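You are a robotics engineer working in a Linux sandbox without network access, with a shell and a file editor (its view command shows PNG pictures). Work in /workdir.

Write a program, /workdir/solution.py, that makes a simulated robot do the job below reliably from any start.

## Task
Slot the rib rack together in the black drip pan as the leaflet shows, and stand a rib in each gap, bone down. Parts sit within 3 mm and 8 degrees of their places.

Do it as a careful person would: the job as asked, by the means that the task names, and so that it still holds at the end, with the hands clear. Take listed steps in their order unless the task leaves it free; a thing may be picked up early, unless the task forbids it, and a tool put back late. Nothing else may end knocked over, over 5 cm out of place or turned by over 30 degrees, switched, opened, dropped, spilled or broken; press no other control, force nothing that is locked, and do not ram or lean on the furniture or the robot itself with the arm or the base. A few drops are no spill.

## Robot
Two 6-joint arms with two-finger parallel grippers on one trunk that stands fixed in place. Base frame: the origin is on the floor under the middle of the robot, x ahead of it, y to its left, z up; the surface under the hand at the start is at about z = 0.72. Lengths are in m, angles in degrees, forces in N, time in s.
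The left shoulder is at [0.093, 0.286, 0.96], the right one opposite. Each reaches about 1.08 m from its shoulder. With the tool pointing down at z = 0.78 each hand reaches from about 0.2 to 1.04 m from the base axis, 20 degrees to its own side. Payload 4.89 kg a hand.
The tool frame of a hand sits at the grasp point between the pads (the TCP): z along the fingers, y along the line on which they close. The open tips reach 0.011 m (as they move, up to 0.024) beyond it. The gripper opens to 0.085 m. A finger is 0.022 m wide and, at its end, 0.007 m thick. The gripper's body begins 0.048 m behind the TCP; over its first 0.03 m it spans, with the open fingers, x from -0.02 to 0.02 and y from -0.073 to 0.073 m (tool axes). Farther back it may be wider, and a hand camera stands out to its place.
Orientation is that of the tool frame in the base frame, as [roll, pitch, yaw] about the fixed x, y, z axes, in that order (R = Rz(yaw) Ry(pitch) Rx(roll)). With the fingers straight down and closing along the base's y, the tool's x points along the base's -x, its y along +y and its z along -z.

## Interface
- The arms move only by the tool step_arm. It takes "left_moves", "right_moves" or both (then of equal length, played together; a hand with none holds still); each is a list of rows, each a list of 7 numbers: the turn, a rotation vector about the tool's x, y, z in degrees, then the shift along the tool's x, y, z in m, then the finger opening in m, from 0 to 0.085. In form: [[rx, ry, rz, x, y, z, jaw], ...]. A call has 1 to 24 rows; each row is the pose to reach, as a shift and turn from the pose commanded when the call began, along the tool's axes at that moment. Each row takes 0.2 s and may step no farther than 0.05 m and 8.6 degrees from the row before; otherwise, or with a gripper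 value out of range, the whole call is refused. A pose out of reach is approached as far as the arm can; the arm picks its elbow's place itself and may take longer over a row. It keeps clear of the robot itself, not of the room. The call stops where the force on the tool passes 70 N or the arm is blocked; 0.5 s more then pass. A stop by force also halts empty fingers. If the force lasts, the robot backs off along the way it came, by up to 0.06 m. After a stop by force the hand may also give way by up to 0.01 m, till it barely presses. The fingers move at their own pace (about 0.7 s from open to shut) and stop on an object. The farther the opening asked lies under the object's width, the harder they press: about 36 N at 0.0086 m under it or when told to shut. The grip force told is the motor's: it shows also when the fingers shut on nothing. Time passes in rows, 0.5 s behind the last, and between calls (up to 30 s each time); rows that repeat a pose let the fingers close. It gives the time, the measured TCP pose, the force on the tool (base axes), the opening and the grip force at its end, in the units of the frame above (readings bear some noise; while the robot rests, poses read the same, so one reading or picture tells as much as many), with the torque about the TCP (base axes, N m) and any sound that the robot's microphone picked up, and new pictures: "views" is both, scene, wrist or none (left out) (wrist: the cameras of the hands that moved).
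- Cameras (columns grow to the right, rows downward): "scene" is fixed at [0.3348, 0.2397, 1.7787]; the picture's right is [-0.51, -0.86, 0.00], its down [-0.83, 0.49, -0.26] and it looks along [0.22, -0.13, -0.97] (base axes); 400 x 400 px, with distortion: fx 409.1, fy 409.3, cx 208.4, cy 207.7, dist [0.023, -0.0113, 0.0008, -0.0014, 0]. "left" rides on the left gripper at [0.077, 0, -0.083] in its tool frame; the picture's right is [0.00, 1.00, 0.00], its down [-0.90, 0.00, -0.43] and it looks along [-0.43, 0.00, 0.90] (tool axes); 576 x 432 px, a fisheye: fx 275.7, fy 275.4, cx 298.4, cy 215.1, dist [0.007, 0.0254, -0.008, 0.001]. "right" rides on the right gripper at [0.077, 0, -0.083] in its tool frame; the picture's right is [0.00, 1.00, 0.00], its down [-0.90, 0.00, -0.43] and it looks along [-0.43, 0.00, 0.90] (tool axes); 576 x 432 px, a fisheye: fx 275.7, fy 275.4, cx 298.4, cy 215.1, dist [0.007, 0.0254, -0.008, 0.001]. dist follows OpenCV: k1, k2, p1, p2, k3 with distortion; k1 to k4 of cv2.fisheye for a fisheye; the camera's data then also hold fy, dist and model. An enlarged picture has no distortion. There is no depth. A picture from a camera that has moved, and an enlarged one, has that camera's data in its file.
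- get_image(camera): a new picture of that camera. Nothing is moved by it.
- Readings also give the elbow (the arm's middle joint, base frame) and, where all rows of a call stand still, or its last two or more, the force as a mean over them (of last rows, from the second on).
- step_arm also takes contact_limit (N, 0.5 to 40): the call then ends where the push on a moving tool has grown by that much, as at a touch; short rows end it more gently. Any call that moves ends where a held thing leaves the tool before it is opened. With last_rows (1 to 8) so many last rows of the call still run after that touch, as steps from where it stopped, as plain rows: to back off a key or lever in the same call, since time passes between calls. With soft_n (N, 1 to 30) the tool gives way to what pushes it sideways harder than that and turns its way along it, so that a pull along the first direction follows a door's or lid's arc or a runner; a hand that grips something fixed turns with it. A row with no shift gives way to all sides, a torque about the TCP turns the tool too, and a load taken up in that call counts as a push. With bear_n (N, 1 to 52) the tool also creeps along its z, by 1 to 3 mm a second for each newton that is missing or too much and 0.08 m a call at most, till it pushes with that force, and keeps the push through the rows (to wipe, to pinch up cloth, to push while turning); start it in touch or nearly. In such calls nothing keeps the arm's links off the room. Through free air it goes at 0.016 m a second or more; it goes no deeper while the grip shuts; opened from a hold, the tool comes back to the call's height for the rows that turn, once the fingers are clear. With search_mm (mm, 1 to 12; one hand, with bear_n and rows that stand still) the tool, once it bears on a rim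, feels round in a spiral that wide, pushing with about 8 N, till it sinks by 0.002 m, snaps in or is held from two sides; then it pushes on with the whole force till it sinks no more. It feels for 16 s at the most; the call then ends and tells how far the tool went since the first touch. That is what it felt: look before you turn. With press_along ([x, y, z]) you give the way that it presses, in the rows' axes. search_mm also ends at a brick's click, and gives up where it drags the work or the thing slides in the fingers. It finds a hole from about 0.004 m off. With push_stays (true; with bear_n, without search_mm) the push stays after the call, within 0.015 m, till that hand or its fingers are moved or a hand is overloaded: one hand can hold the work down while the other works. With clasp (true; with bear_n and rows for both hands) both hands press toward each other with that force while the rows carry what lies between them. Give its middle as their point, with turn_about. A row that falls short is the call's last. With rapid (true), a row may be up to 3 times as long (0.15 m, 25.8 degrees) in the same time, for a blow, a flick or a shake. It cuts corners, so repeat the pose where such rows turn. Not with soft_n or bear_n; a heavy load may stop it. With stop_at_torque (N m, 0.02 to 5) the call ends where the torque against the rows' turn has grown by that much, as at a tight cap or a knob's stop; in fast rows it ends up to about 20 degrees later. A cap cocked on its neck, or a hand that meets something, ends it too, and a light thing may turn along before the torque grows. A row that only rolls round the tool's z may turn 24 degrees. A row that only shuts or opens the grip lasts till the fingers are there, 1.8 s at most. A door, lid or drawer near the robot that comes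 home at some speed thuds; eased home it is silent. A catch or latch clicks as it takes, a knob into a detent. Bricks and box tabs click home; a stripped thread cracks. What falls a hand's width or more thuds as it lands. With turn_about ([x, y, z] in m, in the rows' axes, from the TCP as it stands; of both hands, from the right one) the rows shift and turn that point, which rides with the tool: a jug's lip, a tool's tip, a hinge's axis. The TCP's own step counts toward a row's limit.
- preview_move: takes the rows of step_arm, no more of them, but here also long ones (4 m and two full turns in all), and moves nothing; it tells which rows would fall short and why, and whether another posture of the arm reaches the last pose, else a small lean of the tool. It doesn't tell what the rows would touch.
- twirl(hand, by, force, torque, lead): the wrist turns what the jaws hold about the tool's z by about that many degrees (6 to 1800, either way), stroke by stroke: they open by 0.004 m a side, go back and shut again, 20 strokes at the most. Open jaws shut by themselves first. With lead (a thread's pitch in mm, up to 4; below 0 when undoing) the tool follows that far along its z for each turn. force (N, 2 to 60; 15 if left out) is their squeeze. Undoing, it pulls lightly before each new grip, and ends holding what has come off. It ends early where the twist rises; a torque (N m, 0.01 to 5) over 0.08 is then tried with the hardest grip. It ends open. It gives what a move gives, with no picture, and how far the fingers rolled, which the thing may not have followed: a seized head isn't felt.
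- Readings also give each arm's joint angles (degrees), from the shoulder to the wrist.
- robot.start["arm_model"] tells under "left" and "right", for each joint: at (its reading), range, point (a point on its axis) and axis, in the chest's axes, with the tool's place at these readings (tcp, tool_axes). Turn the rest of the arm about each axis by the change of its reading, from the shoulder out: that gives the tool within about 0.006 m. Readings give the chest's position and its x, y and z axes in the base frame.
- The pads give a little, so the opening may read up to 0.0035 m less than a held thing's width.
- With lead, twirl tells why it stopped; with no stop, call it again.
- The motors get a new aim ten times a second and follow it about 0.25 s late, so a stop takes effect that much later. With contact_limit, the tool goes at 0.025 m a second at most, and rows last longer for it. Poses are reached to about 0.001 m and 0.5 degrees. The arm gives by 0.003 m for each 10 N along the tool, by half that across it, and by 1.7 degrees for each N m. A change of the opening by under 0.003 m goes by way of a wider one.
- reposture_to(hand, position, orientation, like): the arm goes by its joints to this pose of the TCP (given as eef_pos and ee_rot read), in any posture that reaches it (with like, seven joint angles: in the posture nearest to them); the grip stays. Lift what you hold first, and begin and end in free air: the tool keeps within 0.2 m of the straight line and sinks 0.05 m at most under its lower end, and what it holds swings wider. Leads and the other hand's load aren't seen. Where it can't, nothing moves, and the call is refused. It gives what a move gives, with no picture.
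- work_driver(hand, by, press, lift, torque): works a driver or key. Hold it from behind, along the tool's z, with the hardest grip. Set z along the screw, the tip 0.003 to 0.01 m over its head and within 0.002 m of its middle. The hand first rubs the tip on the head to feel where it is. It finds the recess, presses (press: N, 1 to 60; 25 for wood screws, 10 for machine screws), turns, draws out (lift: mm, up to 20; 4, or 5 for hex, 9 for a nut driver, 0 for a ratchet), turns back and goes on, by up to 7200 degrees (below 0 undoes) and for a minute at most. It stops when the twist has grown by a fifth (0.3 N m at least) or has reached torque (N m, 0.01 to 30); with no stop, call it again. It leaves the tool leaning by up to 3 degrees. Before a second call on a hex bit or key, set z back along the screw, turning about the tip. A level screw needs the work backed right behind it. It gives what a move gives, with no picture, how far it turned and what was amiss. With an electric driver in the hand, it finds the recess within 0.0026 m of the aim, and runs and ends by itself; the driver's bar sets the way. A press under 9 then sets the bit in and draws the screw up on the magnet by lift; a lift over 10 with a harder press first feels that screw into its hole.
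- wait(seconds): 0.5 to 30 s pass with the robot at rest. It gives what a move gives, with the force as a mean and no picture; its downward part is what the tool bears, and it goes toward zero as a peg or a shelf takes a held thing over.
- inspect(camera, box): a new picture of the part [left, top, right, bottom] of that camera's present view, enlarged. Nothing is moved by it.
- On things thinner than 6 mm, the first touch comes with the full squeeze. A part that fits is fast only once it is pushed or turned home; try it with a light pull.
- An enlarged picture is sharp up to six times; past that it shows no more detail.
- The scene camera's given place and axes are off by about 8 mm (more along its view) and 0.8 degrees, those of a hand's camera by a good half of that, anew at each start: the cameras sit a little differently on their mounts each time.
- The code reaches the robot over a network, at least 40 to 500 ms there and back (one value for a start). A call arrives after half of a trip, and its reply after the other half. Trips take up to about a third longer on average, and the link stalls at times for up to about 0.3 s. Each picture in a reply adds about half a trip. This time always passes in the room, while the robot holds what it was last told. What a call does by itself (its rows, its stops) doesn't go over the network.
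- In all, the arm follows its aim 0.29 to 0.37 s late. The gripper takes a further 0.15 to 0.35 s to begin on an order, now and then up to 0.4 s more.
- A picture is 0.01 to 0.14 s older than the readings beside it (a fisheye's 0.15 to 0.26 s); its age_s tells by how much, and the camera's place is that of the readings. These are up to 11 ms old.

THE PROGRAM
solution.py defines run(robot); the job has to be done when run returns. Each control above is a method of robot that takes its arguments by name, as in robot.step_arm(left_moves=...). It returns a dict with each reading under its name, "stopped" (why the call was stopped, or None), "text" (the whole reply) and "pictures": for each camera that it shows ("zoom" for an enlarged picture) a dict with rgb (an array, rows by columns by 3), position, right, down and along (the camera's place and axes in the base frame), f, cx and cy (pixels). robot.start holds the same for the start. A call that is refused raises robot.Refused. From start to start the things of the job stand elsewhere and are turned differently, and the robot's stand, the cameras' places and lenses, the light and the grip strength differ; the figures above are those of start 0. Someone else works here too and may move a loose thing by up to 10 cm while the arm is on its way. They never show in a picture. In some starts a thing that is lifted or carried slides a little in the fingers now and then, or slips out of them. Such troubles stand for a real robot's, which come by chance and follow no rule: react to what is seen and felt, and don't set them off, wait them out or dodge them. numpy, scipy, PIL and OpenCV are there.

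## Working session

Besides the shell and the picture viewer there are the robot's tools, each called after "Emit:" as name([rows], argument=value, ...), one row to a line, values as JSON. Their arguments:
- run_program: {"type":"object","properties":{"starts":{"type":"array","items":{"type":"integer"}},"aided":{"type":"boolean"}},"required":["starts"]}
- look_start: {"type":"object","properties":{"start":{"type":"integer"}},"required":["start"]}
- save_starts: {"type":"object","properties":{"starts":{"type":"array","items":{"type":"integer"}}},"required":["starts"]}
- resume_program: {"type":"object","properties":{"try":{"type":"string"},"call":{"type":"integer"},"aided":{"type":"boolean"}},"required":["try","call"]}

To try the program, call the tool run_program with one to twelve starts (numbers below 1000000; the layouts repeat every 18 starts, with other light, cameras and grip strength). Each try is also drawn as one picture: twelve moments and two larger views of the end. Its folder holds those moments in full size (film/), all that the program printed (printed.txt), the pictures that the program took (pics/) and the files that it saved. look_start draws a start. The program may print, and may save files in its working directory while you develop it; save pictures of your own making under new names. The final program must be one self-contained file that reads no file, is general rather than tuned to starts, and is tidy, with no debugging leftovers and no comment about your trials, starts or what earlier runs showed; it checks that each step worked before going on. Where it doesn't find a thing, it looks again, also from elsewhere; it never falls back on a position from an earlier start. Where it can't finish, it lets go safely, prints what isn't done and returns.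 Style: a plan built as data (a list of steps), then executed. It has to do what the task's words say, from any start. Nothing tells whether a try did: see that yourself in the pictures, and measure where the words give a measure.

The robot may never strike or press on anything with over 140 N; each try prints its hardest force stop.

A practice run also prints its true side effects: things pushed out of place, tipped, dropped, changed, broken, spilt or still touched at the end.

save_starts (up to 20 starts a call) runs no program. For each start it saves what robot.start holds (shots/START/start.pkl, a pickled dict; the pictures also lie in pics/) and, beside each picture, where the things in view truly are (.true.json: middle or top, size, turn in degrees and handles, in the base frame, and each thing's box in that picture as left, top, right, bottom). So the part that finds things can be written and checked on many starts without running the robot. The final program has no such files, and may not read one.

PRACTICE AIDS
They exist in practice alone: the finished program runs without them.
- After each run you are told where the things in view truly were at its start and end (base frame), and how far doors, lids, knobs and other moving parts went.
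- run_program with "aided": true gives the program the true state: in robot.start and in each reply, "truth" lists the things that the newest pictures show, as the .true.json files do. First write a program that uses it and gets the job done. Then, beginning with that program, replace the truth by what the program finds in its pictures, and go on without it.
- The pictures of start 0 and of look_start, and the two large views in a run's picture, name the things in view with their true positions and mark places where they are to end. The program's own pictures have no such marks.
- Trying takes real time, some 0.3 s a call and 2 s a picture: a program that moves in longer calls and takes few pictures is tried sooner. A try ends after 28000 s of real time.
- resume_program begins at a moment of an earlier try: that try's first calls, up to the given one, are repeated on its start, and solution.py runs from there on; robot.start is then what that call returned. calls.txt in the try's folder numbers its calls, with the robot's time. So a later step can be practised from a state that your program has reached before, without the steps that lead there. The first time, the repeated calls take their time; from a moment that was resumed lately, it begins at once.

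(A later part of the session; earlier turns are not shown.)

```bash
cd /workdir && ls && wc -l src/*.py dev/*.py && cat src/00_head.py src/10_geometry.py src/20_camera.py src/30_arm.py
```

```text
dev
pics
runs
shots
solution.py
src
start0
tab.py
    65 src/00_head.py
   112 src/10_geometry.py
   128 src/20_camera.py
   148 src/30_arm.py
    70 src/40_calibration.py
   144 src/41_fitting.py
    56 src/42_pan.py
    89 src/43_plates.py
    76 src/44_ribs.py
   162 src/45_fallen.py
   108 src/50_moves.py
   153 src/55_looking.py
   180 src/57_grips.py
   183 src/60_handling.py
   193 src/65_job.py
    37 src/70_plan.py
   143 dev/a1.py
   150 dev/a2.py
    54 dev/base.py
     7 dev/build.py
    20 dev/cases.py
    30 dev/collect.py
    13 dev/drops.py
    69 dev/ds.py
    19 dev/e1.py
    43 dev/e2.py
    26 dev/e3.py
    17 dev/e4.py
    22 dev/e5.py
    24 dev/e6.py
     6 dev/ev.py
    20 dev/fake.py
    22 dev/lg.py
    23 dev/mini.py
    12 dev/mont.py
    25 dev/off.py
    57 dev/off2.py
    47 dev/offline.py
  1934 dev/prog.py
    40 dev/reach.py
    28 dev/shrub.py
    19 dev/slip.py
    50 dev/spy.py
    23 dev/stub.py
    21 dev/t.py
    14 dev/t2.py
  4882 total
"""Slots the rib rack together in the drip pan and stands a rib in each gap.

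The job is the list PLAN at the end of this file. Everything is found with the two hand cameras,
which are first calibrated against the still scene. A pose is a 4 x 4 matrix in the base frame;
a thing's own frame sits at its middle, with x along its length and z up.
"""
from contextlib import suppress
from dataclasses import dataclass
from functools import cache, cached_property
from itertools import combinations, product

import cv2
import numpy as np
from scipy.optimize import least_squares
from scipy.spatial.transform import Rotation

TABLE = 0.72
UP = np.array([0.0, 0.0, 1.0])

# Length, thickness and height of the things.
SIZE = {
    "pan": (0.19, 0.31, 0.024),
    "stand": (0.29, 0.174, 0.021),
    "rail": (0.27, 0.003, 0.036),
    "divider": (0.12, 0.003, 0.064),
    "rib": (0.144, 0.038, 0.052),
    "bone": (0.144, 0.026, 0.018),
    "leaflet": (0.44, 0.08, 0.28),
    "long rim": (0.01, 0.31, 0.024),
    "short rim": (0.19, 0.01, 0.024),
    "clip": (0.016, 0.022, 0.02),
    "rack": (0.13, 0.29, 0.2),
    "gripper": (0.04, 0.146, 0.174),
}
LEAFLET_LEAN = 20
ROUNDING = {"rib": 0.009}
CHAMFER = {"rail": 0.0, "divider": 0.016}
# Height of a part's foot over the table where it belongs, its way down from where it may first touch,
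# and from where it has least play.
SEAT_FOOT = {"rail": 0.004, "divider": 0.010, "rib": 0.040}
ENTRY = {"rail": 0.018, "divider": 0.030, "rib": 0.034}
NARROWS = {"rail": 0.018, "divider": 0.014, "rib": 0.0}
GROOVES = (-0.07, -0.035, 0.0, 0.035, 0.07)
GROOVE_FOOT = 0.008


class Trouble(Exception):
    """A step cannot be finished."""


@dataclass(eq=False)
class Thing:
    kind: str
    pose: np.ndarray

    @property
    def size(self):
        return np.array(SIZE[self.kind])

    @property
    def place(self):
        return self.pose[:3, 3]

    def at(self, pose):
        return Thing(self.kind, pose)
# ---------------------------------------------------------------- geometry

def shift(x=0.0, y=0.0, z=0.0):
    pose = np.eye(4)
    pose[:3, 3] = x, y, z
    return pose


def turn(axis, degrees):
    i, j = {"x": (1, 2), "y": (2, 0), "z": (0, 1)}[axis]
    c, s = np.cos(np.radians(degrees)), np.sin(np.radians(degrees))
    pose = np.eye(4)
    pose[i, i], pose[i, j], pose[j, i], pose[j, j] = c, -s, s, c
    return pose


def twist(vector):
    """The pose made of a shift (m) and a rotation vector (radians)."""
    pose = shift(*vector[:3])
    pose[:3, :3] = Rotation.from_rotvec(vector[3:]).as_matrix()
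    return pose


def untwist(pose):
    return np.r_[pose[:3, 3], Rotation.from_matrix(pose[:3, :3]).as_rotvec()]


def inverse(pose):
    return np.linalg.inv(pose)


def carry(pose, points):
    return np.asarray(points, float) @ pose[:3, :3].T + pose[:3, 3]


def unit(vectors):
    return vectors / np.maximum(np.linalg.norm(vectors, axis=-1, keepdims=True), 1e-12)


def raised(pose, height):
    return shift(z=height) @ pose


def moved(pose, way):
    return shift(*way) @ pose


def sweep(pose, way):
    """Poses close together on a straight way."""
    return [moved(pose, share * way) for share in np.linspace(0, 1, int(np.linalg.norm(way) / 0.003) + 2)]


def heading(pose):
    """The yaw of a thing or a tool, read from its y axis."""
    return np.degrees(np.arctan2(-pose[0, 1], pose[1, 1]))


def levelled(pose):
    """The level pose at the same place whose x axis heads the same way."""
    return shift(*pose[:3, 3]) @ turn("z", np.degrees(np.arctan2(pose[1, 0], pose[0, 0])))


def tilt(pose, axis=2):
    """The angle between one of a pose's axes and straight up."""
    return np.degrees(np.arccos(np.clip(pose[2, axis], -1, 1)))


def apart(a, b):
    """Distance and angle between two poses."""
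    change = untwist(inverse(a) @ b)
    return np.linalg.norm(change[:3]), np.degrees(np.linalg.norm(change[3:]))


def downward(yaw=0.0, pitch=0.0, roll=0.0):
    """A tool that points down; pitch leans its tips toward +x, roll toward +y."""
    return turn("z", yaw) @ turn("x", roll) @ turn("y", 180 - pitch)


def between(a, b, share):
    """A pose on the way from a to b; the yaw never passes through the robot's own direction."""
    yaw_a, yaw_b = heading(a), heading(b)
    lean_a, lean_b = (turn("z", -yaw_a) @ a)[:3, :3], (turn("z", -yaw_b) @ b)[:3, :3]
    change = Rotation.from_matrix(lean_a.T @ lean_b).as_rotvec()
    pose = shift(*(a[:3, 3] + share * (b[:3, 3] - a[:3, 3])))
    pose[:3, :3] = (turn("z", yaw_a + share * (yaw_b - yaw_a))[:3, :3] @ lean_a
                    @ Rotation.from_rotvec(share * change).as_matrix())
    return pose


def nearest_on(path, pose):
    """The pose on a path that lies nearest to this one."""
    stops = [between(a, b, share) for a, b in zip(path, path[1:]) for share in np.linspace(0, 1, 13)]
    return min(stops, key=lambda stop: np.linalg.norm(stop[:3, 3] - pose[:3, 3]))


def box_distance(points, thing):
    """Signed distance of points from a thing's bounding box."""
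    radius = ROUNDING.get(thing.kind, 0.0)
    beyond = np.abs(carry(inverse(thing.pose), points)) - thing.size / 2 + radius
    return np.linalg.norm(np.maximum(beyond, 0), axis=-1) + np.minimum(beyond.max(axis=-1), 0) - radius


def half_height(thing):
    return np.abs(thing.pose[2, :3]) @ thing.size / 2


def lattice(*ranges):
    return np.array(list(product(*ranges)), float)


def body_points(thing):
    return carry(thing.pose, thing.size * lattice(np.linspace(-0.5, 0.5, 41), (-0.4, 0.4), np.linspace(-0.45, 0.45, 9)))
# ---------------------------------------------------------------- pictures

def pixel_values(image, pixels):
    flat = np.clip(pixels, -9, 9999).astype(np.float32).reshape(-1, 2)
    padded = np.resize(flat, (len(flat) // 1024 + 1, 1024, 2))
    values = cv2.remap(image, padded, None, cv2.INTER_LINEAR).reshape(-1, *image.shape[2:])
    return values[:len(flat)].reshape(pixels.shape[:-1] + image.shape[2:])


def ramp(values, low, high):
    return np.clip((values - low) / (high - low), 0, 1)


class View:
    """A hand camera's picture, placed with that hand's present calibration."""

    def __init__(self, hand, picture, tool, opening):
        self.hand, self.tool, self.opening = hand, tool, opening
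        self.rgb = np.asarray(picture["rgb"], np.uint8)
        self.focal = np.array([picture["f"], picture.get("fy", picture["f"])])
        self.centre = np.array([picture["cx"], picture["cy"]])
        self.fisheye = picture["dist"] if picture.get("model") == "fisheye" else None
        given = shift(*picture["position"])
        given[:3, :3] = Rotation.from_matrix(
            np.column_stack([picture["right"], picture["down"], picture["along"]])).as_matrix()
        self.given = given

    @property
    def pose(self):
        return self.given @ self.hand.mount

    @property
    def eye(self):
        return self.pose[:3, 3]

    def spread(self, angle):
        k, square = self.fisheye, angle * angle
        return angle * (1 + square * (k[0] + square * (k[1] + square * (k[2] + square * k[3]))))

    def project(self, points):
        local = carry(inverse(self.pose), points)
        side, depth = local[..., :2], local[..., 2:]
        if self.fisheye is None:
            return self.centre + self.focal * side / np.maximum(depth, 1e-6)
        radius = np.maximum(np.linalg.norm(side, axis=-1, keepdims=True), 1e-9)
        angle = np.minimum(np.arctan2(radius, depth), 1.6)
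        return self.centre + self.focal * side / radius * self.spread(angle)

    @cached_property
    def open_area(self):
        """1 where the picture shows the room, 0 on the gripper and outside the lens's circle."""
        mask = np.zeros(self.rgb.shape[:2], np.uint8)
        if self.fisheye is None:
            mask[:] = 1
        else:
            cv2.circle(mask, tuple(int(c) for c in self.centre), int(1.1 * self.focal[0]), 1, -1)
        for piece in gripper_pieces(self.opening):
            corners = cv2.convexHull(self.project(carry(self.tool, piece)).astype(np.float32))
            cv2.fillConvexPoly(mask, np.clip(corners, -4000, 4000).astype(np.int32), 0)
        mask[:1], mask[-1:], mask[:, :1], mask[:, -1:] = 0, 0, 0, 0
        return cv2.erode(mask, np.ones((7, 7), np.uint8)).astype(np.float32)

    @cached_property
    def colour(self):
        return cv2.GaussianBlur(self.rgb.astype(np.float32), (0, 0), 0.7)

    @cached_property
    def lightness(self):
        """Brightness, with 1 for the usual brightness of the room."""
        grey = self.colour.max(axis=2)
        return grey / float(np.percentile(grey[self.open_area > 0], 65))

    @cached_property
    def redness(self):
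        red, green, blue = np.moveaxis(self.colour, 2, 0)
        return (red - np.maximum(green, blue)) / (red + 12)

    @cached_property
    def meatiness(self):
        return ramp(self.redness, 0.32, 0.48)

    @cached_property
    def darkness(self):
        return 1 - ramp(self.lightness, 0.38, 0.6)

    @cached_property
    def woodiness(self):
        red, green, blue = np.moveaxis(self.colour, 2, 0)
        yellow = (np.minimum(red, green) - blue) / (green + 12)
        return ramp(yellow, 0.16, 0.4) * ramp(self.redness, 0.02, 0.1) * (1 - ramp(self.redness, 0.38, 0.48))

    @cached_property
    def sheen(self):
        """High on bare metal that mirrors the sky, lower on wood, leaves and the pan."""
        return np.log(self.colour[..., 2] + 10) - 0.6 * np.log(self.colour[..., 0] + 10)

    @cached_property
    def shade(self):
        """Colour on a scale on which an edge shows as well in the shade as in the light."""
        return np.log(self.colour + 25)

    @cached_property
    def slopes(self):
        """The products of the picture's slopes to the right and downward."""
        right, down = (cv2.Sobel(self.shade, -1, k, 1 - k, scale=0.125) for k in (1, 0))
        products = np.dstack([(right * right).sum(2), (right * down).sum(2), (down * down).sum(2)])
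        return cv2.GaussianBlur(products, (0, 0), 0.8)

    def edges(self, points, directions):
        """How clearly the picture shows an edge through each point along its direction, and if the point is in view."""
        pixels = self.project(points)
        x, y = np.moveaxis(unit(self.project(points + 0.001 * directions) - pixels), -1, 0)
        xx, xy, yy = np.moveaxis(pixel_values(self.slopes, pixels), -1, 0)
        along = xx * x * x + 2 * xy * x * y + yy * y * y
        return np.tanh(np.sqrt(np.maximum(xx + yy - 6 * along, 0)) / 0.07), pixel_values(self.open_area, pixels)

    def sample(self, image, points):
        """The values of an image of this view at places in the room."""
        return pixel_values(image, self.project(points))

    def bearings(self, pixels):
        """Unit rays of a fisheye's pixels, in the camera's own axes."""
        side = (pixels - self.centre) / self.focal
        radius = np.maximum(np.linalg.norm(side, axis=-1, keepdims=True), 1e-9)
        angle = radius.copy()
        for _ in range(12):
            angle += radius - self.spread(angle)
        return np.concatenate([side / radius * np.sin(angle), np.cos(angle)], axis=-1)
# ---------------------------------------------------------------- arms

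PARKED = {"left": shift(0.36, 0.38, 1.05) @ downward(), "right": shift(0.42, -0.55, 1.05) @ downward()}
FINGER_TIP = 0.024
CAMERA = np.array([0.077, 0.0, -0.083])


def tip_reach(opening):
    """How far the finger tips stand out beyond the TCP at this opening."""
    return FINGER_TIP - 0.057 * (1 - np.sqrt(1 - ((opening / 2 - 0.005) / 0.057) ** 2))


@cache
def hand_points(opening, sink=0.0):
    """Points on the fingers, knuckles, body and camera, in the tool frame; all but the tips lower by `sink`."""
    tip, half = tip_reach(opening), opening / 2
    across = (-0.011, -0.0055, 0.0, 0.0055, 0.011)
    one_side = np.vstack([
        lattice(across, half + np.array([0.001, 0.0035, 0.0065]), [tip]),
        lattice(across, half + np.array([0.0065, 0.013]), tip - np.array([0.0065, 0.015, 0.025])),
        lattice(np.linspace(-0.019, 0.019, 5), half + np.array([0.012, 0.019, 0.026, 0.032]), [tip - 0.046]),
        lattice((-0.02, 0.0, 0.02), (0.02, 0.04, 0.06, min(0.073, 0.062 + half / 3)), (-0.05, -0.075)),
    ])
    camera = CAMERA + lattice((-0.02, 0.0, 0.02), (-0.018, 0.0, 0.018), (-0.02, 0.02))
    flange = lattice((-0.03, 0.03), (-0.03, 0.03), (-0.11, -0.15))
    return np.minimum(np.vstack([one_side, one_side * [1, -1, 1], camera, flange]) + (0, 0, sink), (1, 1, tip))


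def gripper_pieces(opening):
    """Convex pieces that together cover what a hand's camera sees of its gripper."""
    tip, half = tip_reach(opening), opening / 2
    finger = lattice((-0.012, 0.012), half + np.array([-0.001, 0.008]), (tip + 0.001, tip - 0.04))
    back = lattice((-0.012, 0.012), half + np.array([0.0, 0.014]), (tip - 0.007, tip - 0.04))
    knuckle = lattice((-0.018, 0.018), half + np.array([-0.002, 0.032]), (tip - 0.042, tip - 0.055))
    links = lattice((-0.02, 0.02), (0.008, 0.07), (-0.07, -0.09))
    side = [np.vstack([finger, back]), np.vstack([back[1::2], knuckle]), np.vstack([knuckle, links])]
    return side + [piece * [1, -1, 1] for piece in side] + [lattice((0, 0.036), (-0.04, 0, 0.04), (-0.069, -0.09))]


class Hand:
    """One arm with its gripper and camera. `aim` is the pose that it was last told."""

    STRETCH = 0.803

    def __init__(self, robot, side):
        self.robot, self.side = robot, side
        self.outward = 1 if side == "left" else -1
        model = robot.start["arm_model"][side]
        self.base = np.array(model["point"][0]) + robot.start["chest position"]
        self.reply = robot.start
        self.aim, self.readings = self.measured, 1
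        self.jaw = min(self.width, 0.085)
        self.mount = np.eye(4)
        self.load = self.held = None

    @property
    def measured(self):
        pose = shift(*self.reply[self.side + "_eef_pos"])
        pose[:3, :3] = Rotation.from_euler("xyz", self.reply[self.side + "_ee_rot"], degrees=True).as_matrix()
        return pose

    @property
    def width(self):
        return self.reply[self.side + "_width"]

    @property
    def force(self):
        return np.array(self.reply[self.side + "_force"])

    @property
    def parked(self):
        return apart(self.aim, PARKED[self.side])[0] < 0.02

    def span(self, thing):
        """How wide a thing is between the pads."""
        return thing.size[np.abs(self.held[:3, 1]).argmax()]

    def holds(self, thing):
        return abs(self.width - self.span(thing)) < (0.0018 if self.span(thing) < 0.01 else 0.007)

    def limb(self, tool):
        """Elbow, first wrist joint and sideways axis of the arm, and how far it is stretched."""
        wrist = tool[:3, 3] - 0.242 * tool[:3, 2]
        x, y, _ = wrist - self.base
        angle = np.arctan2(y, x) + self.outward * np.arcsin(min(1.0, 0.134 / np.hypot(x, y)))
        side = np.array([-np.sin(angle), np.cos(angle), 0.0])
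        joint = wrist - 0.1 * unit(np.cross(tool[:3, 2], side)) + 0.134 * self.outward * side
        stretch = np.linalg.norm(joint - self.base)
        line = (joint - self.base) / stretch
        along = (0.425 ** 2 - 0.392 ** 2 + stretch ** 2) / (2 * stretch)
        rise = np.sqrt(max(0.425 ** 2 - along ** 2, 0.0))
        elbow = self.base + along * line + rise * unit(UP - line[2] * line)
        return elbow, joint, self.outward * side, stretch

    def reaches(self, tool):
        return self.limb(tool)[3] < self.STRETCH

    def play(self, poses, **options):
        """Runs through poses, one a row. Returns why the arm stopped, or None."""
        for first in range(0, len(poses), 24):
            part, back = poses[first:first + 24], inverse(self.aim)
            changes = [untwist(back @ pose) for pose in part]
            rows = [[*map(float, np.degrees(c[3:])), *map(float, c[:3]), float(self.jaw)] for c in changes]
            self.reply = self.robot.step_arm(**{self.side + "_moves": rows}, **options)
            stopped = self.reply["stopped"] or ("out of reach" if "out of reach" in self.reply["text"] else None)
            if stopped:
                on_line = "row's line" in stopped
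                self.aim = nearest_on([self.aim] + part, self.measured) if on_line else self.measured
                self.readings = 1 if on_line else 0
                return stopped
            # The aim is not told after a stop, so it is averaged from the readings that follow.
            self.readings = min(self.readings + 1, 8)
            error = untwist(inverse(part[-1]) @ self.measured)
            loaded = np.linalg.norm(self.force) > 4.5
            self.aim = part[-1] @ twist(error * (0 if loaded else 1 / self.readings))
        return None

    def move(self, *goals, step=0.04, settle=0, **options):
        """Moves through the goals in straight lines, then rests for `settle` rows."""
        poses, last = [], self.aim
        for goal in goals:
            distance, angle = apart(last, goal)
            angle = max(angle, abs(heading(goal) - heading(last)))
            count = int(np.ceil(max(distance / step, angle / 6.5, 1)))
            poses += [between(last, goal, k / count) for k in range(1, count + 1)]
            last = goal
        return self.play(poses + [last] * settle, **options)

    def trimmed(self, goal):
        """What to aim at so that the tool comes to a goal nearby, given how far it is off its aim now."""
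        return goal @ inverse(self.measured) @ self.aim

    def bear_down(self, width):
        """Bears down lightly; with a width (mm), it also feels round in a spiral till the held part sinks."""
        down = [float(part) for part in -self.aim[2, :3]]
        search = dict(search_mm=width) if width else {}
        self.play([self.aim] * (2 if width else 10), bear_n=8, press_along=down, **search)
        self.aim, self.readings = self.measured, 0

    def set_jaw(self, opening):
        self.jaw = opening
        return self.play([self.aim])

    def view(self, reply, name):
        return View(self, reply["pictures"][name], self.measured, self.width)

    def look(self):
        return self.view(self.robot.get_image(camera=self.side), self.side)
```

```bash
cd /workdir && cat src/40_calibration.py src/41_fitting.py src/42_pan.py src/43_plates.py src/44_ribs.py
```

```text
# ---------------------------------------------------------------- calibration

def landmarks(view):
    """Rays and descriptors of the marks that a picture shows."""
    grey = cv2.createCLAHE(2.0, (6, 6)).apply(cv2.cvtColor(view.rgb, cv2.COLOR_RGB2GRAY))
    finder = cv2.SIFT_create(1500, 3, 0.02, 10, 1.4, True)
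    points, descriptors = finder.detectAndCompute(grey, view.open_area.astype(np.uint8))
    return view.bearings(np.array([point.pt for point in points]).reshape(-1, 2)), descriptors


def ray_misses(a, b, rays_a, rays_b):
    """By what angle the rays of two cameras miss each other."""
    one, other = rays_a @ a[:3, :3].T, rays_b @ b[:3, :3].T
    base = unit(b[:3, 3] - a[:3, 3])
    normal_one, normal_other = np.cross(base, one), np.cross(base, other)
    scale = np.sqrt((normal_one ** 2).sum(1) + (normal_other ** 2).sum(1) + 1e-4)
    return (normal_one * other).sum(1) / scale


def meeting_points(a, b, rays_a, rays_b):
    """Where the rays of two cameras meet, for those that do so at a clear angle."""
    one, other = rays_a @ a[:3, :3].T, rays_b @ b[:3, :3].T
    normal = np.cross(one, other)
    distance = (np.cross(b[:3, 3] - a[:3, 3], other) * normal).sum(1) / np.maximum((normal ** 2).sum(1), 1e-9)
    meet = (np.abs(ray_misses(a, b, rays_a, rays_b)) < 0.002) & (np.linalg.norm(normal, axis=1) > 0.12) & (distance > 0)
    return (a[:3, 3] + distance[:, None] * one)[meet]


def calibrate(views):
    """Sets each camera's mount so that the rays to the same marks meet. Returns where they meet."""
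    hands = list({view.hand.side: view.hand for view in views}.values())
    marks = [landmarks(view) for view in views]
    pairs = []
    for i, j in combinations(range(len(views)), 2):
        if min(len(marks[i][0]), len(marks[j][0])) < 2:
            continue
        matches = cv2.BFMatcher().knnMatch(marks[i][1], marks[j][1], k=2)
        index = np.array([(m.queryIdx, m.trainIdx) for m, n in matches if m.distance < 0.75 * n.distance], int)
        rays = [marks[k][0][index.reshape(-1, 2)[:, n]] for n, k in enumerate((i, j))]
        likely = np.abs(ray_misses(views[i].pose, views[j].pose, *rays)) < 0.05
        pairs.append((views[i], views[j], rays[0][likely], rays[1][likely]))

    def misses(mounts):
        for hand, mount in zip(hands, mounts.reshape(-1, 6)):
            hand.mount = twist(mount)
        return np.concatenate([ray_misses(a.pose, b.pose, *rays) for a, b, *rays in pairs])

    mounts = np.zeros(6 * len(hands))
    for scale in (0.01, 0.003, 0.001):
        mounts = least_squares(lambda m: np.r_[misses(m), 0.05 * m], mounts, loss="cauchy", f_scale=scale,
                               x_scale=0.005, max_nfev=25).x
    misses(mounts)
    return np.vstack([meeting_points(a.pose, b.pose, *rays) for a, b, *rays in pairs])


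def find_leaflet(marks, pan):
    """The leaning sheet behind the pan, from the printed marks that stand over the table there."""
    x, y, z = (marks - (*pan.place[:2], TABLE)).T
    foot = x - z * np.tan(np.radians(LEAFLET_LEAN))
    on = (z > 0.04) & (z < 0.27) & (foot > 0.1) & (foot < 0.45) & (np.abs(y) < 0.4)
    line = np.array([0.0, np.median(foot[on]) if on.any() else 0.0])
    for width in (0.03, 0.015, 0.01):
        on &= np.abs(foot - np.polyval(line, y)) < width
        if on.sum() < 20:
            return None
        line = np.polyfit(y[on], foot[on], 1)
    middle = np.percentile(y[on], (1, 99)).mean()
    place = shift(*(pan.place[:2] + (np.polyval(line, middle), middle)), TABLE)
    return Thing("leaflet", place @ turn("z", 90 - np.degrees(np.arctan(line[0]))) @ turn("x", LEAFLET_LEAN)
                 @ shift(0, -SIZE["leaflet"][1] / 2, SIZE["leaflet"][2] / 2))
# ---------------------------------------------------------------- finding shapes in pictures

CELL = 0.004


def plan_view(views, feature, height, centre, half):
    """A feature of the pictures laid out on a level plane: its grid, mean value and whether it was seen."""
    xs, ys = (c + np.arange(-h, h + CELL / 2, CELL) for c, h in zip(centre[:2], half))
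    grid = np.stack([*np.meshgrid(xs, ys, indexing="ij"), np.full((len(xs), len(ys)), height)], axis=-1)
    total, weight = np.zeros(grid.shape[:2]), np.zeros(grid.shape[:2])
    for view in views:
        steepness = np.maximum(unit(view.eye - grid)[..., 2], 0)
        share = view.sample(view.open_area, grid) * steepness ** 4
        total += share * view.sample(getattr(view, feature), grid)
        weight += share
    return grid, (total / np.maximum(weight, 1e-6)).astype(np.float32), weight > 0.02


def match_rectangle(grid, values, seen, size, yaws, band, margin=0.016):
    """How well a rectangle, high inside its rim and low around it, fits at each cell, and at which yaw."""
    radius = int(np.hypot(*size[:2]) / 2 / CELL + margin / CELL) + 1
    cells = CELL * lattice(range(-radius, radius + 1), range(-radius, radius + 1), [0])
    signed = ((values - 0.5) * seen).astype(np.float32)
    scores = []
    for yaw in yaws:
        beyond = (np.abs(carry(turn("z", -yaw), cells))[:, :2] - np.array(size[:2]) / 2).max(axis=1)
        inner, outer = (beyond < 0) & (beyond > -band), (beyond > 0.002) & (beyond < margin)
        kernel = (inner / inner.sum() - outer / outer.sum()).reshape(2 * radius + 1, -1)
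        scores.append(cv2.filter2D(signed, -1, kernel.astype(np.float32), borderType=cv2.BORDER_CONSTANT))
    return np.max(scores, axis=0), np.asarray(yaws)[np.argmax(scores, axis=0)]


def along_lines(starts, ends, spacing):
    """Points on straight lines, and the direction of the line at each."""
    points, directions = [np.zeros((0, 3))], [np.zeros((0, 3))]
    lengths = np.linalg.norm(np.subtract(ends, starts), axis=-1)
    marks = np.r_[0, np.cumsum(lengths)]
    for start, end, length, passed in zip(starts, ends, lengths, marks):
        places = np.arange((spacing / 2 - passed) % spacing, length, spacing)
        direction = unit(np.subtract(end, start))
        points.append(start + places[:, None] * direction)
        directions.append(np.tile(direction, (len(places), 1)))
    return np.vstack(points), np.vstack(directions)


def silhouette(view, pose, corners, spacing):
    """The outline of a convex body as this view shows it, running so that its outside is on the left."""
    rays = unit(corners - carry(inverse(pose), view.eye))
    along = unit(rays.mean(axis=0))
    right = unit(np.cross(along, np.eye(3)[np.argmin(np.abs(along))]))
    flat = np.column_stack([rays @ right, rays @ np.cross(along, right)]) / np.maximum(rays @ along, 0.02)[:, None]
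    ring = corners[cv2.convexHull(flat.astype(np.float32), returnPoints=False)[:, 0]]
    return along_lines(ring, np.roll(ring, -1, axis=0), spacing)


def hidden(view, points, things):
    """Which points lie behind one of the things, as seen from this view."""
    covered = np.zeros(len(points), bool)
    for thing in things:
        back = inverse(thing.pose)
        eye = carry(back, view.eye)
        ray = carry(back, points) - eye
        ray[np.abs(ray) < 1e-9] = 1e-9
        near, far = np.sort([(sign * (thing.size / 2 + 0.002) - eye) / ray for sign in (-1, 1)], axis=0)
        covered |= (near.max(axis=1) < np.minimum(far.min(axis=1), 1)) & (far.min(axis=1) > 0)
    return covered


def fit_outline(thing, views, lines, response, freedom, reaches, covers=()):
    """Moves a thing's model onto the edges in the pictures.

    lines(view, pose) gives points and directions in the thing's frame; response(view, pixels, scale)
    rates each step of the pixel rows that cross them; freedom gives how far each of the three shifts
    and turns of the levelled thing may be in doubt (0 holds it fast). Returns the pose, the share of
    the points in view that lie on an edge, and their number.
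    """
    pose = start = levelled(thing.pose)
    attitude, free = inverse(start) @ thing.pose, np.flatnonzero(freedom)
    doubt = np.asarray(freedom, float)[free]
    for reach in reaches:
        slopes, offsets, weights = [], [], []
        for view in views:
            points, directions = (carry(attitude, part) for part in lines(view, pose @ attitude))
            world = carry(pose, points)
            pixels = view.project(world)
            tangent = unit(view.project(carry(pose, points + 1e-4 * directions)) - pixels)
            normal = tangent[:, ::-1] * [1, -1]
            slope = np.stack([((view.project(carry(pose @ twist(1e-4 * np.eye(6)[k]), points)) - pixels)
                               * normal).sum(axis=1) / 1e-4 for k in free], axis=1)
            scale = view.focal[0] / np.linalg.norm(world - view.eye, axis=1)
            limit = np.maximum(reach * scale, 2.0)
            steps = np.arange(-np.ceil(limit.max(initial=2)) - 8, np.ceil(limit.max(initial=2)) + 8.1, 0.5)
            rows = pixels[:, None] + steps[:, None] * normal[:, None]
            rating = response(view, rows, scale) * (np.abs(steps) <= limit[:, None])
            rating *= (1 - 0.4 * (steps / limit[:, None]) ** 2) * pixel_values(view.open_area, rows)
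            best = np.clip(rating.argmax(axis=1), 1, len(steps) - 2)
            before, peak, after = (rating[np.arange(len(best)), best + k] for k in (-1, 0, 1))
            offset = steps[best] + 0.25 * np.clip((after - before) / np.maximum(2 * peak - before - after, 1e-6), -1, 1)
            shown = (pixel_values(view.open_area, pixels) > 0.5) & ~hidden(view, world, covers)
            slopes.append(slope[shown] / scale[shown, None])
            offsets.append(offset[shown] / scale[shown])
            weights.append(np.clip(peak, 0, 1)[shown] * np.minimum(scale[shown] / 1500, 1) ** 2)
        slope, offset, weight = np.vstack(slopes), np.concatenate(offsets), np.concatenate(weights)
        if len(offset) < 8:
            return thing.pose, 0.0, 0
        drift, change = untwist(inverse(start) @ pose)[free], np.zeros(len(free))
        for width in reach * np.array([1, 0.6, 0.35, 0.25, 0.25]):
            trust = weight / (1 + ((offset - slope @ change) / width) ** 2) ** 2 / 0.002 ** 2
            change = np.linalg.solve(slope.T @ (slope * trust[:, None]) + np.diag(doubt ** -2.0),
                                     slope.T @ (offset * trust) - drift / doubt ** 2)
        pose = pose @ twist(np.eye(6)[free].T @ change)
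    agree = (np.abs(offset - slope @ change) < 0.6 * reach) & (weight > 0.25 * np.percentile(weight, 75)) & (weight > 0)
    return pose @ attitude, agree.mean(), int(agree.sum())


def step_across(values, gap=2):
    """The rise of the values across each step of their rows."""
    padded = np.pad(values, [(0, 0), (gap, gap)] + [(0, 0)] * (values.ndim - 2), mode="edge")
    return padded[:, 2 * gap:] - padded[:, :-2 * gap]


def rounded_ring(length, width, radius, height):
    """The corners of a level rectangle with round corners."""
    angles = np.radians(np.linspace(0, 90, 5))
    quarter = np.column_stack([length / 2 - radius * (1 - np.cos(angles)), width / 2 - radius * (1 - np.sin(angles)),
                               np.full(5, height)])
    return np.vstack([quarter * [a, b, 1] for a in (1, -1) for b in (1, -1)])


def peaks(score, least, radius):
    """The cells that top their surroundings, the best first."""
    width = 2 * int(radius / CELL) + 1
    cells = np.argwhere((score >= cv2.dilate(score, np.ones((width, width), np.uint8))) & (score > least))
    return sorted(map(tuple, cells), key=lambda cell: -score[cell])


def best_views(views, point, count):
    """The views that show a point from nearest by."""
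    shown = [view for view in views if view.sample(view.open_area, point[None])[0] > 0.5]
    return sorted(shown, key=lambda view: np.linalg.norm(view.eye - point))[:count]


LEVEL = (0.05, 0.05, 0, 0, 0, 0.3)
FREE = (0.05, 0.05, 0.03, 0.3, 0.3, 0.3)
# ---------------------------------------------------------------- the pan and the stand

PAN_BODY = np.vstack([rounded_ring(0.1893, 0.3093, 0.017, height) for height in (0.0105, -0.0063)])


def pan_pieces(pan):
    """What stands up from the pan's floor."""
    places = [("long rim", 0.09 * sign, 0) for sign in (1, -1)] + [("short rim", 0, 0.15 * sign) for sign in (1, -1)]
    places += [("clip", x, y) for x, y in product(RAILS, (0.129, -0.129))]
    return [Thing(kind, pan.pose @ shift(x, y)) for kind, x, y in places]


def refine_pan(pan, views, covers=(), reaches=(0.004, 0.002, 0.0012)):
    def response(view, rows, scale):
        light = pixel_values(view.lightness, rows)
        return step_across(np.minimum(light, 1.0)) / 0.25 * (1 - ramp(np.roll(light, 6, axis=1), 0.4, 0.6))

    return fit_outline(pan, views, lambda view, pose: silhouette(view, pose, PAN_BODY, 0.004), response,
                       LEVEL, reaches, covers)


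def fit_pan(rough, views, covers):
    """The best fit near a rough place, which the shade beside a neighbour may have drawn aside."""
    starts = [Thing("pan", rough.pose @ shift(x, y)) for x, y in lattice((0, -0.012, 0.012), (0, -0.012, 0.012))]
    fits = [refine_pan(start, views, covers, (0.01, 0.005, 0.002, 0.0012)) for start in starts]
    return max(fits, key=lambda fit: fit[1])


def find_pan(views):
    grid, values, seen = plan_view(views, "darkness", TABLE + 0.018, (0.72, -0.05), (0.32, 0.55))
    score, yaw = match_rectangle(grid, values, seen, SIZE["pan"], np.arange(-45, 46, 3), 0.022)
    best = np.unravel_index(score.argmax(), score.shape)
    return Thing("pan", shift(*grid[best][:2], TABLE + SIZE["pan"][2] / 2) @ turn("z", yaw[best])), score[best]


STAND_BODY = lattice((-0.145, 0.145), (-0.087, 0.087), (-0.0105, 0.0105))


def refine_stand(stand, views, covers=(), reaches=(0.008, 0.004, 0.002)):
    def response(view, rows, scale):
        wood = pixel_values(view.woodiness, rows)
        return -step_across(wood) / 0.4 * (1 - ramp(np.roll(wood, -14, axis=1), 0.75, 0.95))

    return fit_outline(stand, views, lambda view, pose: silhouette(view, pose, STAND_BODY, 0.005), response,
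                       LEVEL, reaches, covers)


def find_stand(views, near):
    grid, values, seen = plan_view(views, "woodiness", TABLE + 0.02, near, (0.3, 0.3))
    score, yaw = match_rectangle(grid, values, seen, SIZE["stand"], np.arange(-45, 46, 3), 0.04)
    best = np.unravel_index(score.argmax(), score.shape)
    rough = shift(*grid[best][:2], TABLE + SIZE["stand"][2] / 2) @ turn("z", yaw[best])
    # The dividers hide one side of the stand, so places to both sides are tried too.
    fits = [refine_stand(Thing("stand", rough @ shift(y=aside)), views) for aside in np.linspace(-0.036, 0.036, 7)]
    pose, share, _ = max(fits, key=lambda fit: fit[1])
    return Thing("stand", pose), share * (score[best] > 0.25)
# ---------------------------------------------------------------- the plates

SLOTS = np.array([-0.11, -0.055, 0.0, 0.055, 0.11])
RAILS = np.array([-0.035, 0.035])


def upper_edge(kind, eye, spacing):
    """Points on a plate's upper edge, weighted by how well they show from the eye.

    Points in the slots and just beyond the ends, where no edge may show, have negative weights.
    """
    half, _, top = np.array(SIZE[kind]) / 2
    cut = CHAMFER[kind]
    corners = np.array([(half - cut, 0, top), (half, 0, top - cut - 1e-4), (half, 0, 0.013 - top)])
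    ring = np.vstack([corners[::-1] * [-1, 1, 1], corners])
    points, directions = along_lines(ring[:-1], ring[1:], spacing)
    facing = (unit(eye - points) * np.cross(directions, (0, 1, 0))).sum(axis=1)
    weights = ramp(facing, 0.15, 0.6) * np.where(np.abs(directions[:, 2]) > 0.9, 0.2, 1) * spacing / 0.002
    bearing = (ring[:, 0] - eye[0]) / np.maximum(eye[2] - ring[:, 2], 0.01)
    outward = lattice((0.001, 0.002, 0.003, 0.005, 0.007, 0.009), [0], [0])
    gaps = [ring[bearing.argmin()] - outward, ring[bearing.argmax()] + outward]
    if kind == "rail":
        weights *= np.abs(points[:, :1] - SLOTS).min(axis=1) > 0.005
        gaps += [lattice(slot + np.array([-0.0015, 0, 0.0015]), [0], [top]) for slot in SLOTS]
    gaps = np.vstack(gaps)
    weights = np.r_[weights, -ramp(unit(eye - gaps)[:, 2], 0.15, 0.6)]
    points = np.vstack([points, gaps])
    return points, weights * np.minimum(0.2 / np.linalg.norm(eye - points, axis=1), 1) ** 2


def edge_scores(kind, poses, views, covers=(), spacing=0.002):
    """For each of these poses of a plate, the share of its upper edge that shows as a bright line."""
    middle = poses[len(poses) // 2]
    total, shown = np.zeros(len(poses)), 0.0
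    for view in views:
        points, weights = upper_edge(kind, carry(inverse(middle), view.eye), spacing)
        world = points @ poses[:, :3, :3].transpose(0, 2, 1) + poses[:, None, :3, 3]
        pixels = view.project(world)
        side = view.project(world + 0.0015 * poses[:, None, :3, 1]) - pixels
        side += 2.5 * unit(side)
        flanks = np.maximum(pixel_values(view.sheen, pixels + side), pixel_values(view.sheen, pixels - side))
        core = (pixel_values(view.sheen, pixels + 0.25 * side) + pixel_values(view.sheen, pixels - 0.25 * side)) / 2
        line = np.tanh(np.maximum(core - flanks, 0) / 0.25)
        weights = weights * ~hidden(view, carry(middle, points), covers) * pixel_values(view.open_area, pixels)
        total += (weights * (line - 0.35)).sum(axis=1)
        shown += np.maximum(weights, 0).sum(axis=1).max()
    return 0.35 + total / max(shown, 12)


def search_pose(pose, score, spans):
    """The best pose nearby. Each of the spans is one round: (axis, half width, steps) for every axis tried."""
    best = 0.0
    for span in spans:
        changes = np.zeros((int(np.prod([steps for _, _, steps in span])), 6))
        changes[:, [axis for axis, _, _ in span]] = lattice(*[np.linspace(-half, half, steps) for _, half, steps in span])
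        moves = np.tile(np.eye(4), (len(changes), 1, 1))
        moves[:, :3, :3], moves[:, :3, 3] = Rotation.from_rotvec(changes[:, 3:]).as_matrix(), changes[:, :3]
        scores = score(pose @ moves)
        best = scores.max()
        weights = np.maximum(scores - 0.985 * best, 0) + 1e-9
        pose = pose @ twist(weights @ changes / weights.sum())
    return pose, best


def refine_plate(plate, views, covers=()):
    """Fits a standing plate to its upper edge. Returns its pose and how much of that edge was seen."""
    rounds = (((0, 0.012, 5), (1, 0.007, 11), (5, 0.02, 3)), ((1, 0.0015, 7), (5, 0.012, 7)), ((0, 0.03, 121),),
              ((1, 0.001, 7), (5, 0.005, 5)))
    return search_pose(plate.pose, lambda poses: edge_scores(plate.kind, poses, views, covers), rounds)


def find_plates(views, stand):
    """The plates that stand in the grooves."""
    plates = []
    for groove in GROOVES:
        found = []
        for kind, reach in (("rail", 0.01), ("divider", 0.1)):
            height = GROOVE_FOOT + (SIZE[kind][2] - SIZE["stand"][2]) / 2
            poses = np.array([stand.pose @ shift(along, groove + aside, height)
                              for along in np.arange(-reach, reach + 0.001, 0.005)
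                              for aside in np.linspace(-0.006, 0.006, 9)])
            found += zip(edge_scores(kind, poses, views, spacing=0.005), (Thing(kind, pose) for pose in poses))
        taken = []
        for score, plate in sorted(found, key=lambda item: -item[0] - 0.1 * (item[1].kind == "rail")):
            if score > 0.45 and all(np.linalg.norm(plate.place - other.place) > (plate.size[0] + other.size[0]) / 2 - 0.01
                                   for other in taken):
                taken.append(plate)
        plates += taken
    return plates
# ---------------------------------------------------------------- the ribs

def rounded_block(size, radius):
    """Points on a block with round edges and corners."""
    ball = unit(lattice(*[(0, 0.42, 1)] * 3)[1:])
    corner = np.array(size) / 2 - radius + radius * ball
    return np.vstack([corner * signs for signs in lattice(*[(1, -1)] * 3)])


RIB_BODY = rounded_block((0.1195, 0.0365, 0.0495), 0.0095)
BONE = shift(z=-0.014)


def refine_rib(rib, views, covers=(), freedom=LEVEL, reaches=(0.008, 0.004, 0.002, 0.0012)):
    def response(view, rows, scale):
        red = pixel_values(view.redness, rows)
        change = np.linalg.norm(step_across(pixel_values(view.colour, rows)), axis=-1)
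        inside, outside = np.roll(red, 5, axis=1), np.roll(red, -5, axis=1)
        return change / 40 * ramp(inside, 0.3, 0.5) * ramp(inside - outside, 0.03, 0.25)

    def lines(view, pose):
        points, directions = silhouette(view, pose, RIB_BODY, 0.003)
        shown = ~hidden(view, carry(pose, points), [Thing("bone", pose @ BONE)])
        return points[shown], directions[shown]

    return fit_outline(rib, views, lines, response, freedom, reaches, covers)


def bone_evidence(pose, views):
    """How much more meat the end faces show over their middle than under it: over 0 if the bone is at -z."""
    total, weights = 0.0, 0.3
    for view, end in product(views, (1, -1)):
        facing = unit(carry(inverse(pose), view.eye) - (0.06 * end, 0, 0))[0] * end
        over, under = (carry(pose, lattice([0.06 * end], (-0.006, 0, 0.006), [z])) for z in (0.013, -0.013))
        weight = ramp(facing, 0.25, 0.6) * view.sample(view.open_area, np.vstack([over, under])).min()
        total += weight * (view.sample(view.meatiness, over).mean() - view.sample(view.meatiness, under).mean())
        weights += weight
    return total / weights


def come_to_rest(pose):
    """A rib's pose, made level if it is nearly so."""
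    level = levelled(pose)
    square = min((level @ turn("x", roll) for roll in (0, 90, 180, 270)), key=lambda other: apart(other, pose)[1])
    return square if apart(square, pose)[1] < 7 else pose


def find_ribs(views, centre, half, covers=()):
    """The ribs that lie within `half` of a centre, whichever way up."""
    guesses = []
    for foot in (0.002, SEAT_FOOT["rib"]):
        grid, values, seen = plan_view(views, "meatiness", TABLE + foot + 0.034, centre, half)
        score, yaw = match_rectangle(grid, values, seen, (0.118, 0.04), np.arange(-90, 90, 6), 0.02, 0.012)
        for cell in peaks(score, 0.3, 0.02)[:8]:
            flat = shift(*grid[cell][:2], TABLE + foot) @ turn("z", yaw[cell])
            guesses += [raised(flat, 0.026), raised(flat, 0.019) @ turn("x", 90)]
    ribs = []
    for _ in range(2):
        fits = []
        for guess in guesses:
            near = best_views(views, guess[:3, 3], 6)
            others = [rib for rib in ribs if np.linalg.norm(rib.place - guess[:3, 3]) > 0.03]
            if len(near) > 1:
                pose, share, count = refine_rib(Thing("rib", guess), near, [*covers, *others], FREE,
                                                (0.012, 0.007, 0.004, 0.002))
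                fits.append((share * (count > 60), pose, near))
        ribs = []
        for share, pose, near in sorted(fits, key=lambda fit: -fit[0]):
            rib = Thing("rib", come_to_rest(pose))
            if share > 0.58 and all(box_distance(pose[:3, 3], other) > 0.008 for other in ribs):
                upright = tilt(rib.pose) < 45
                if bone_evidence(rib.pose, near) < (-0.15 if upright else 0):
                    rib.pose = rib.pose @ turn("x", 180)
                ribs.append(rib)
        guesses = [rib.pose for rib in ribs]
    return ribs
```

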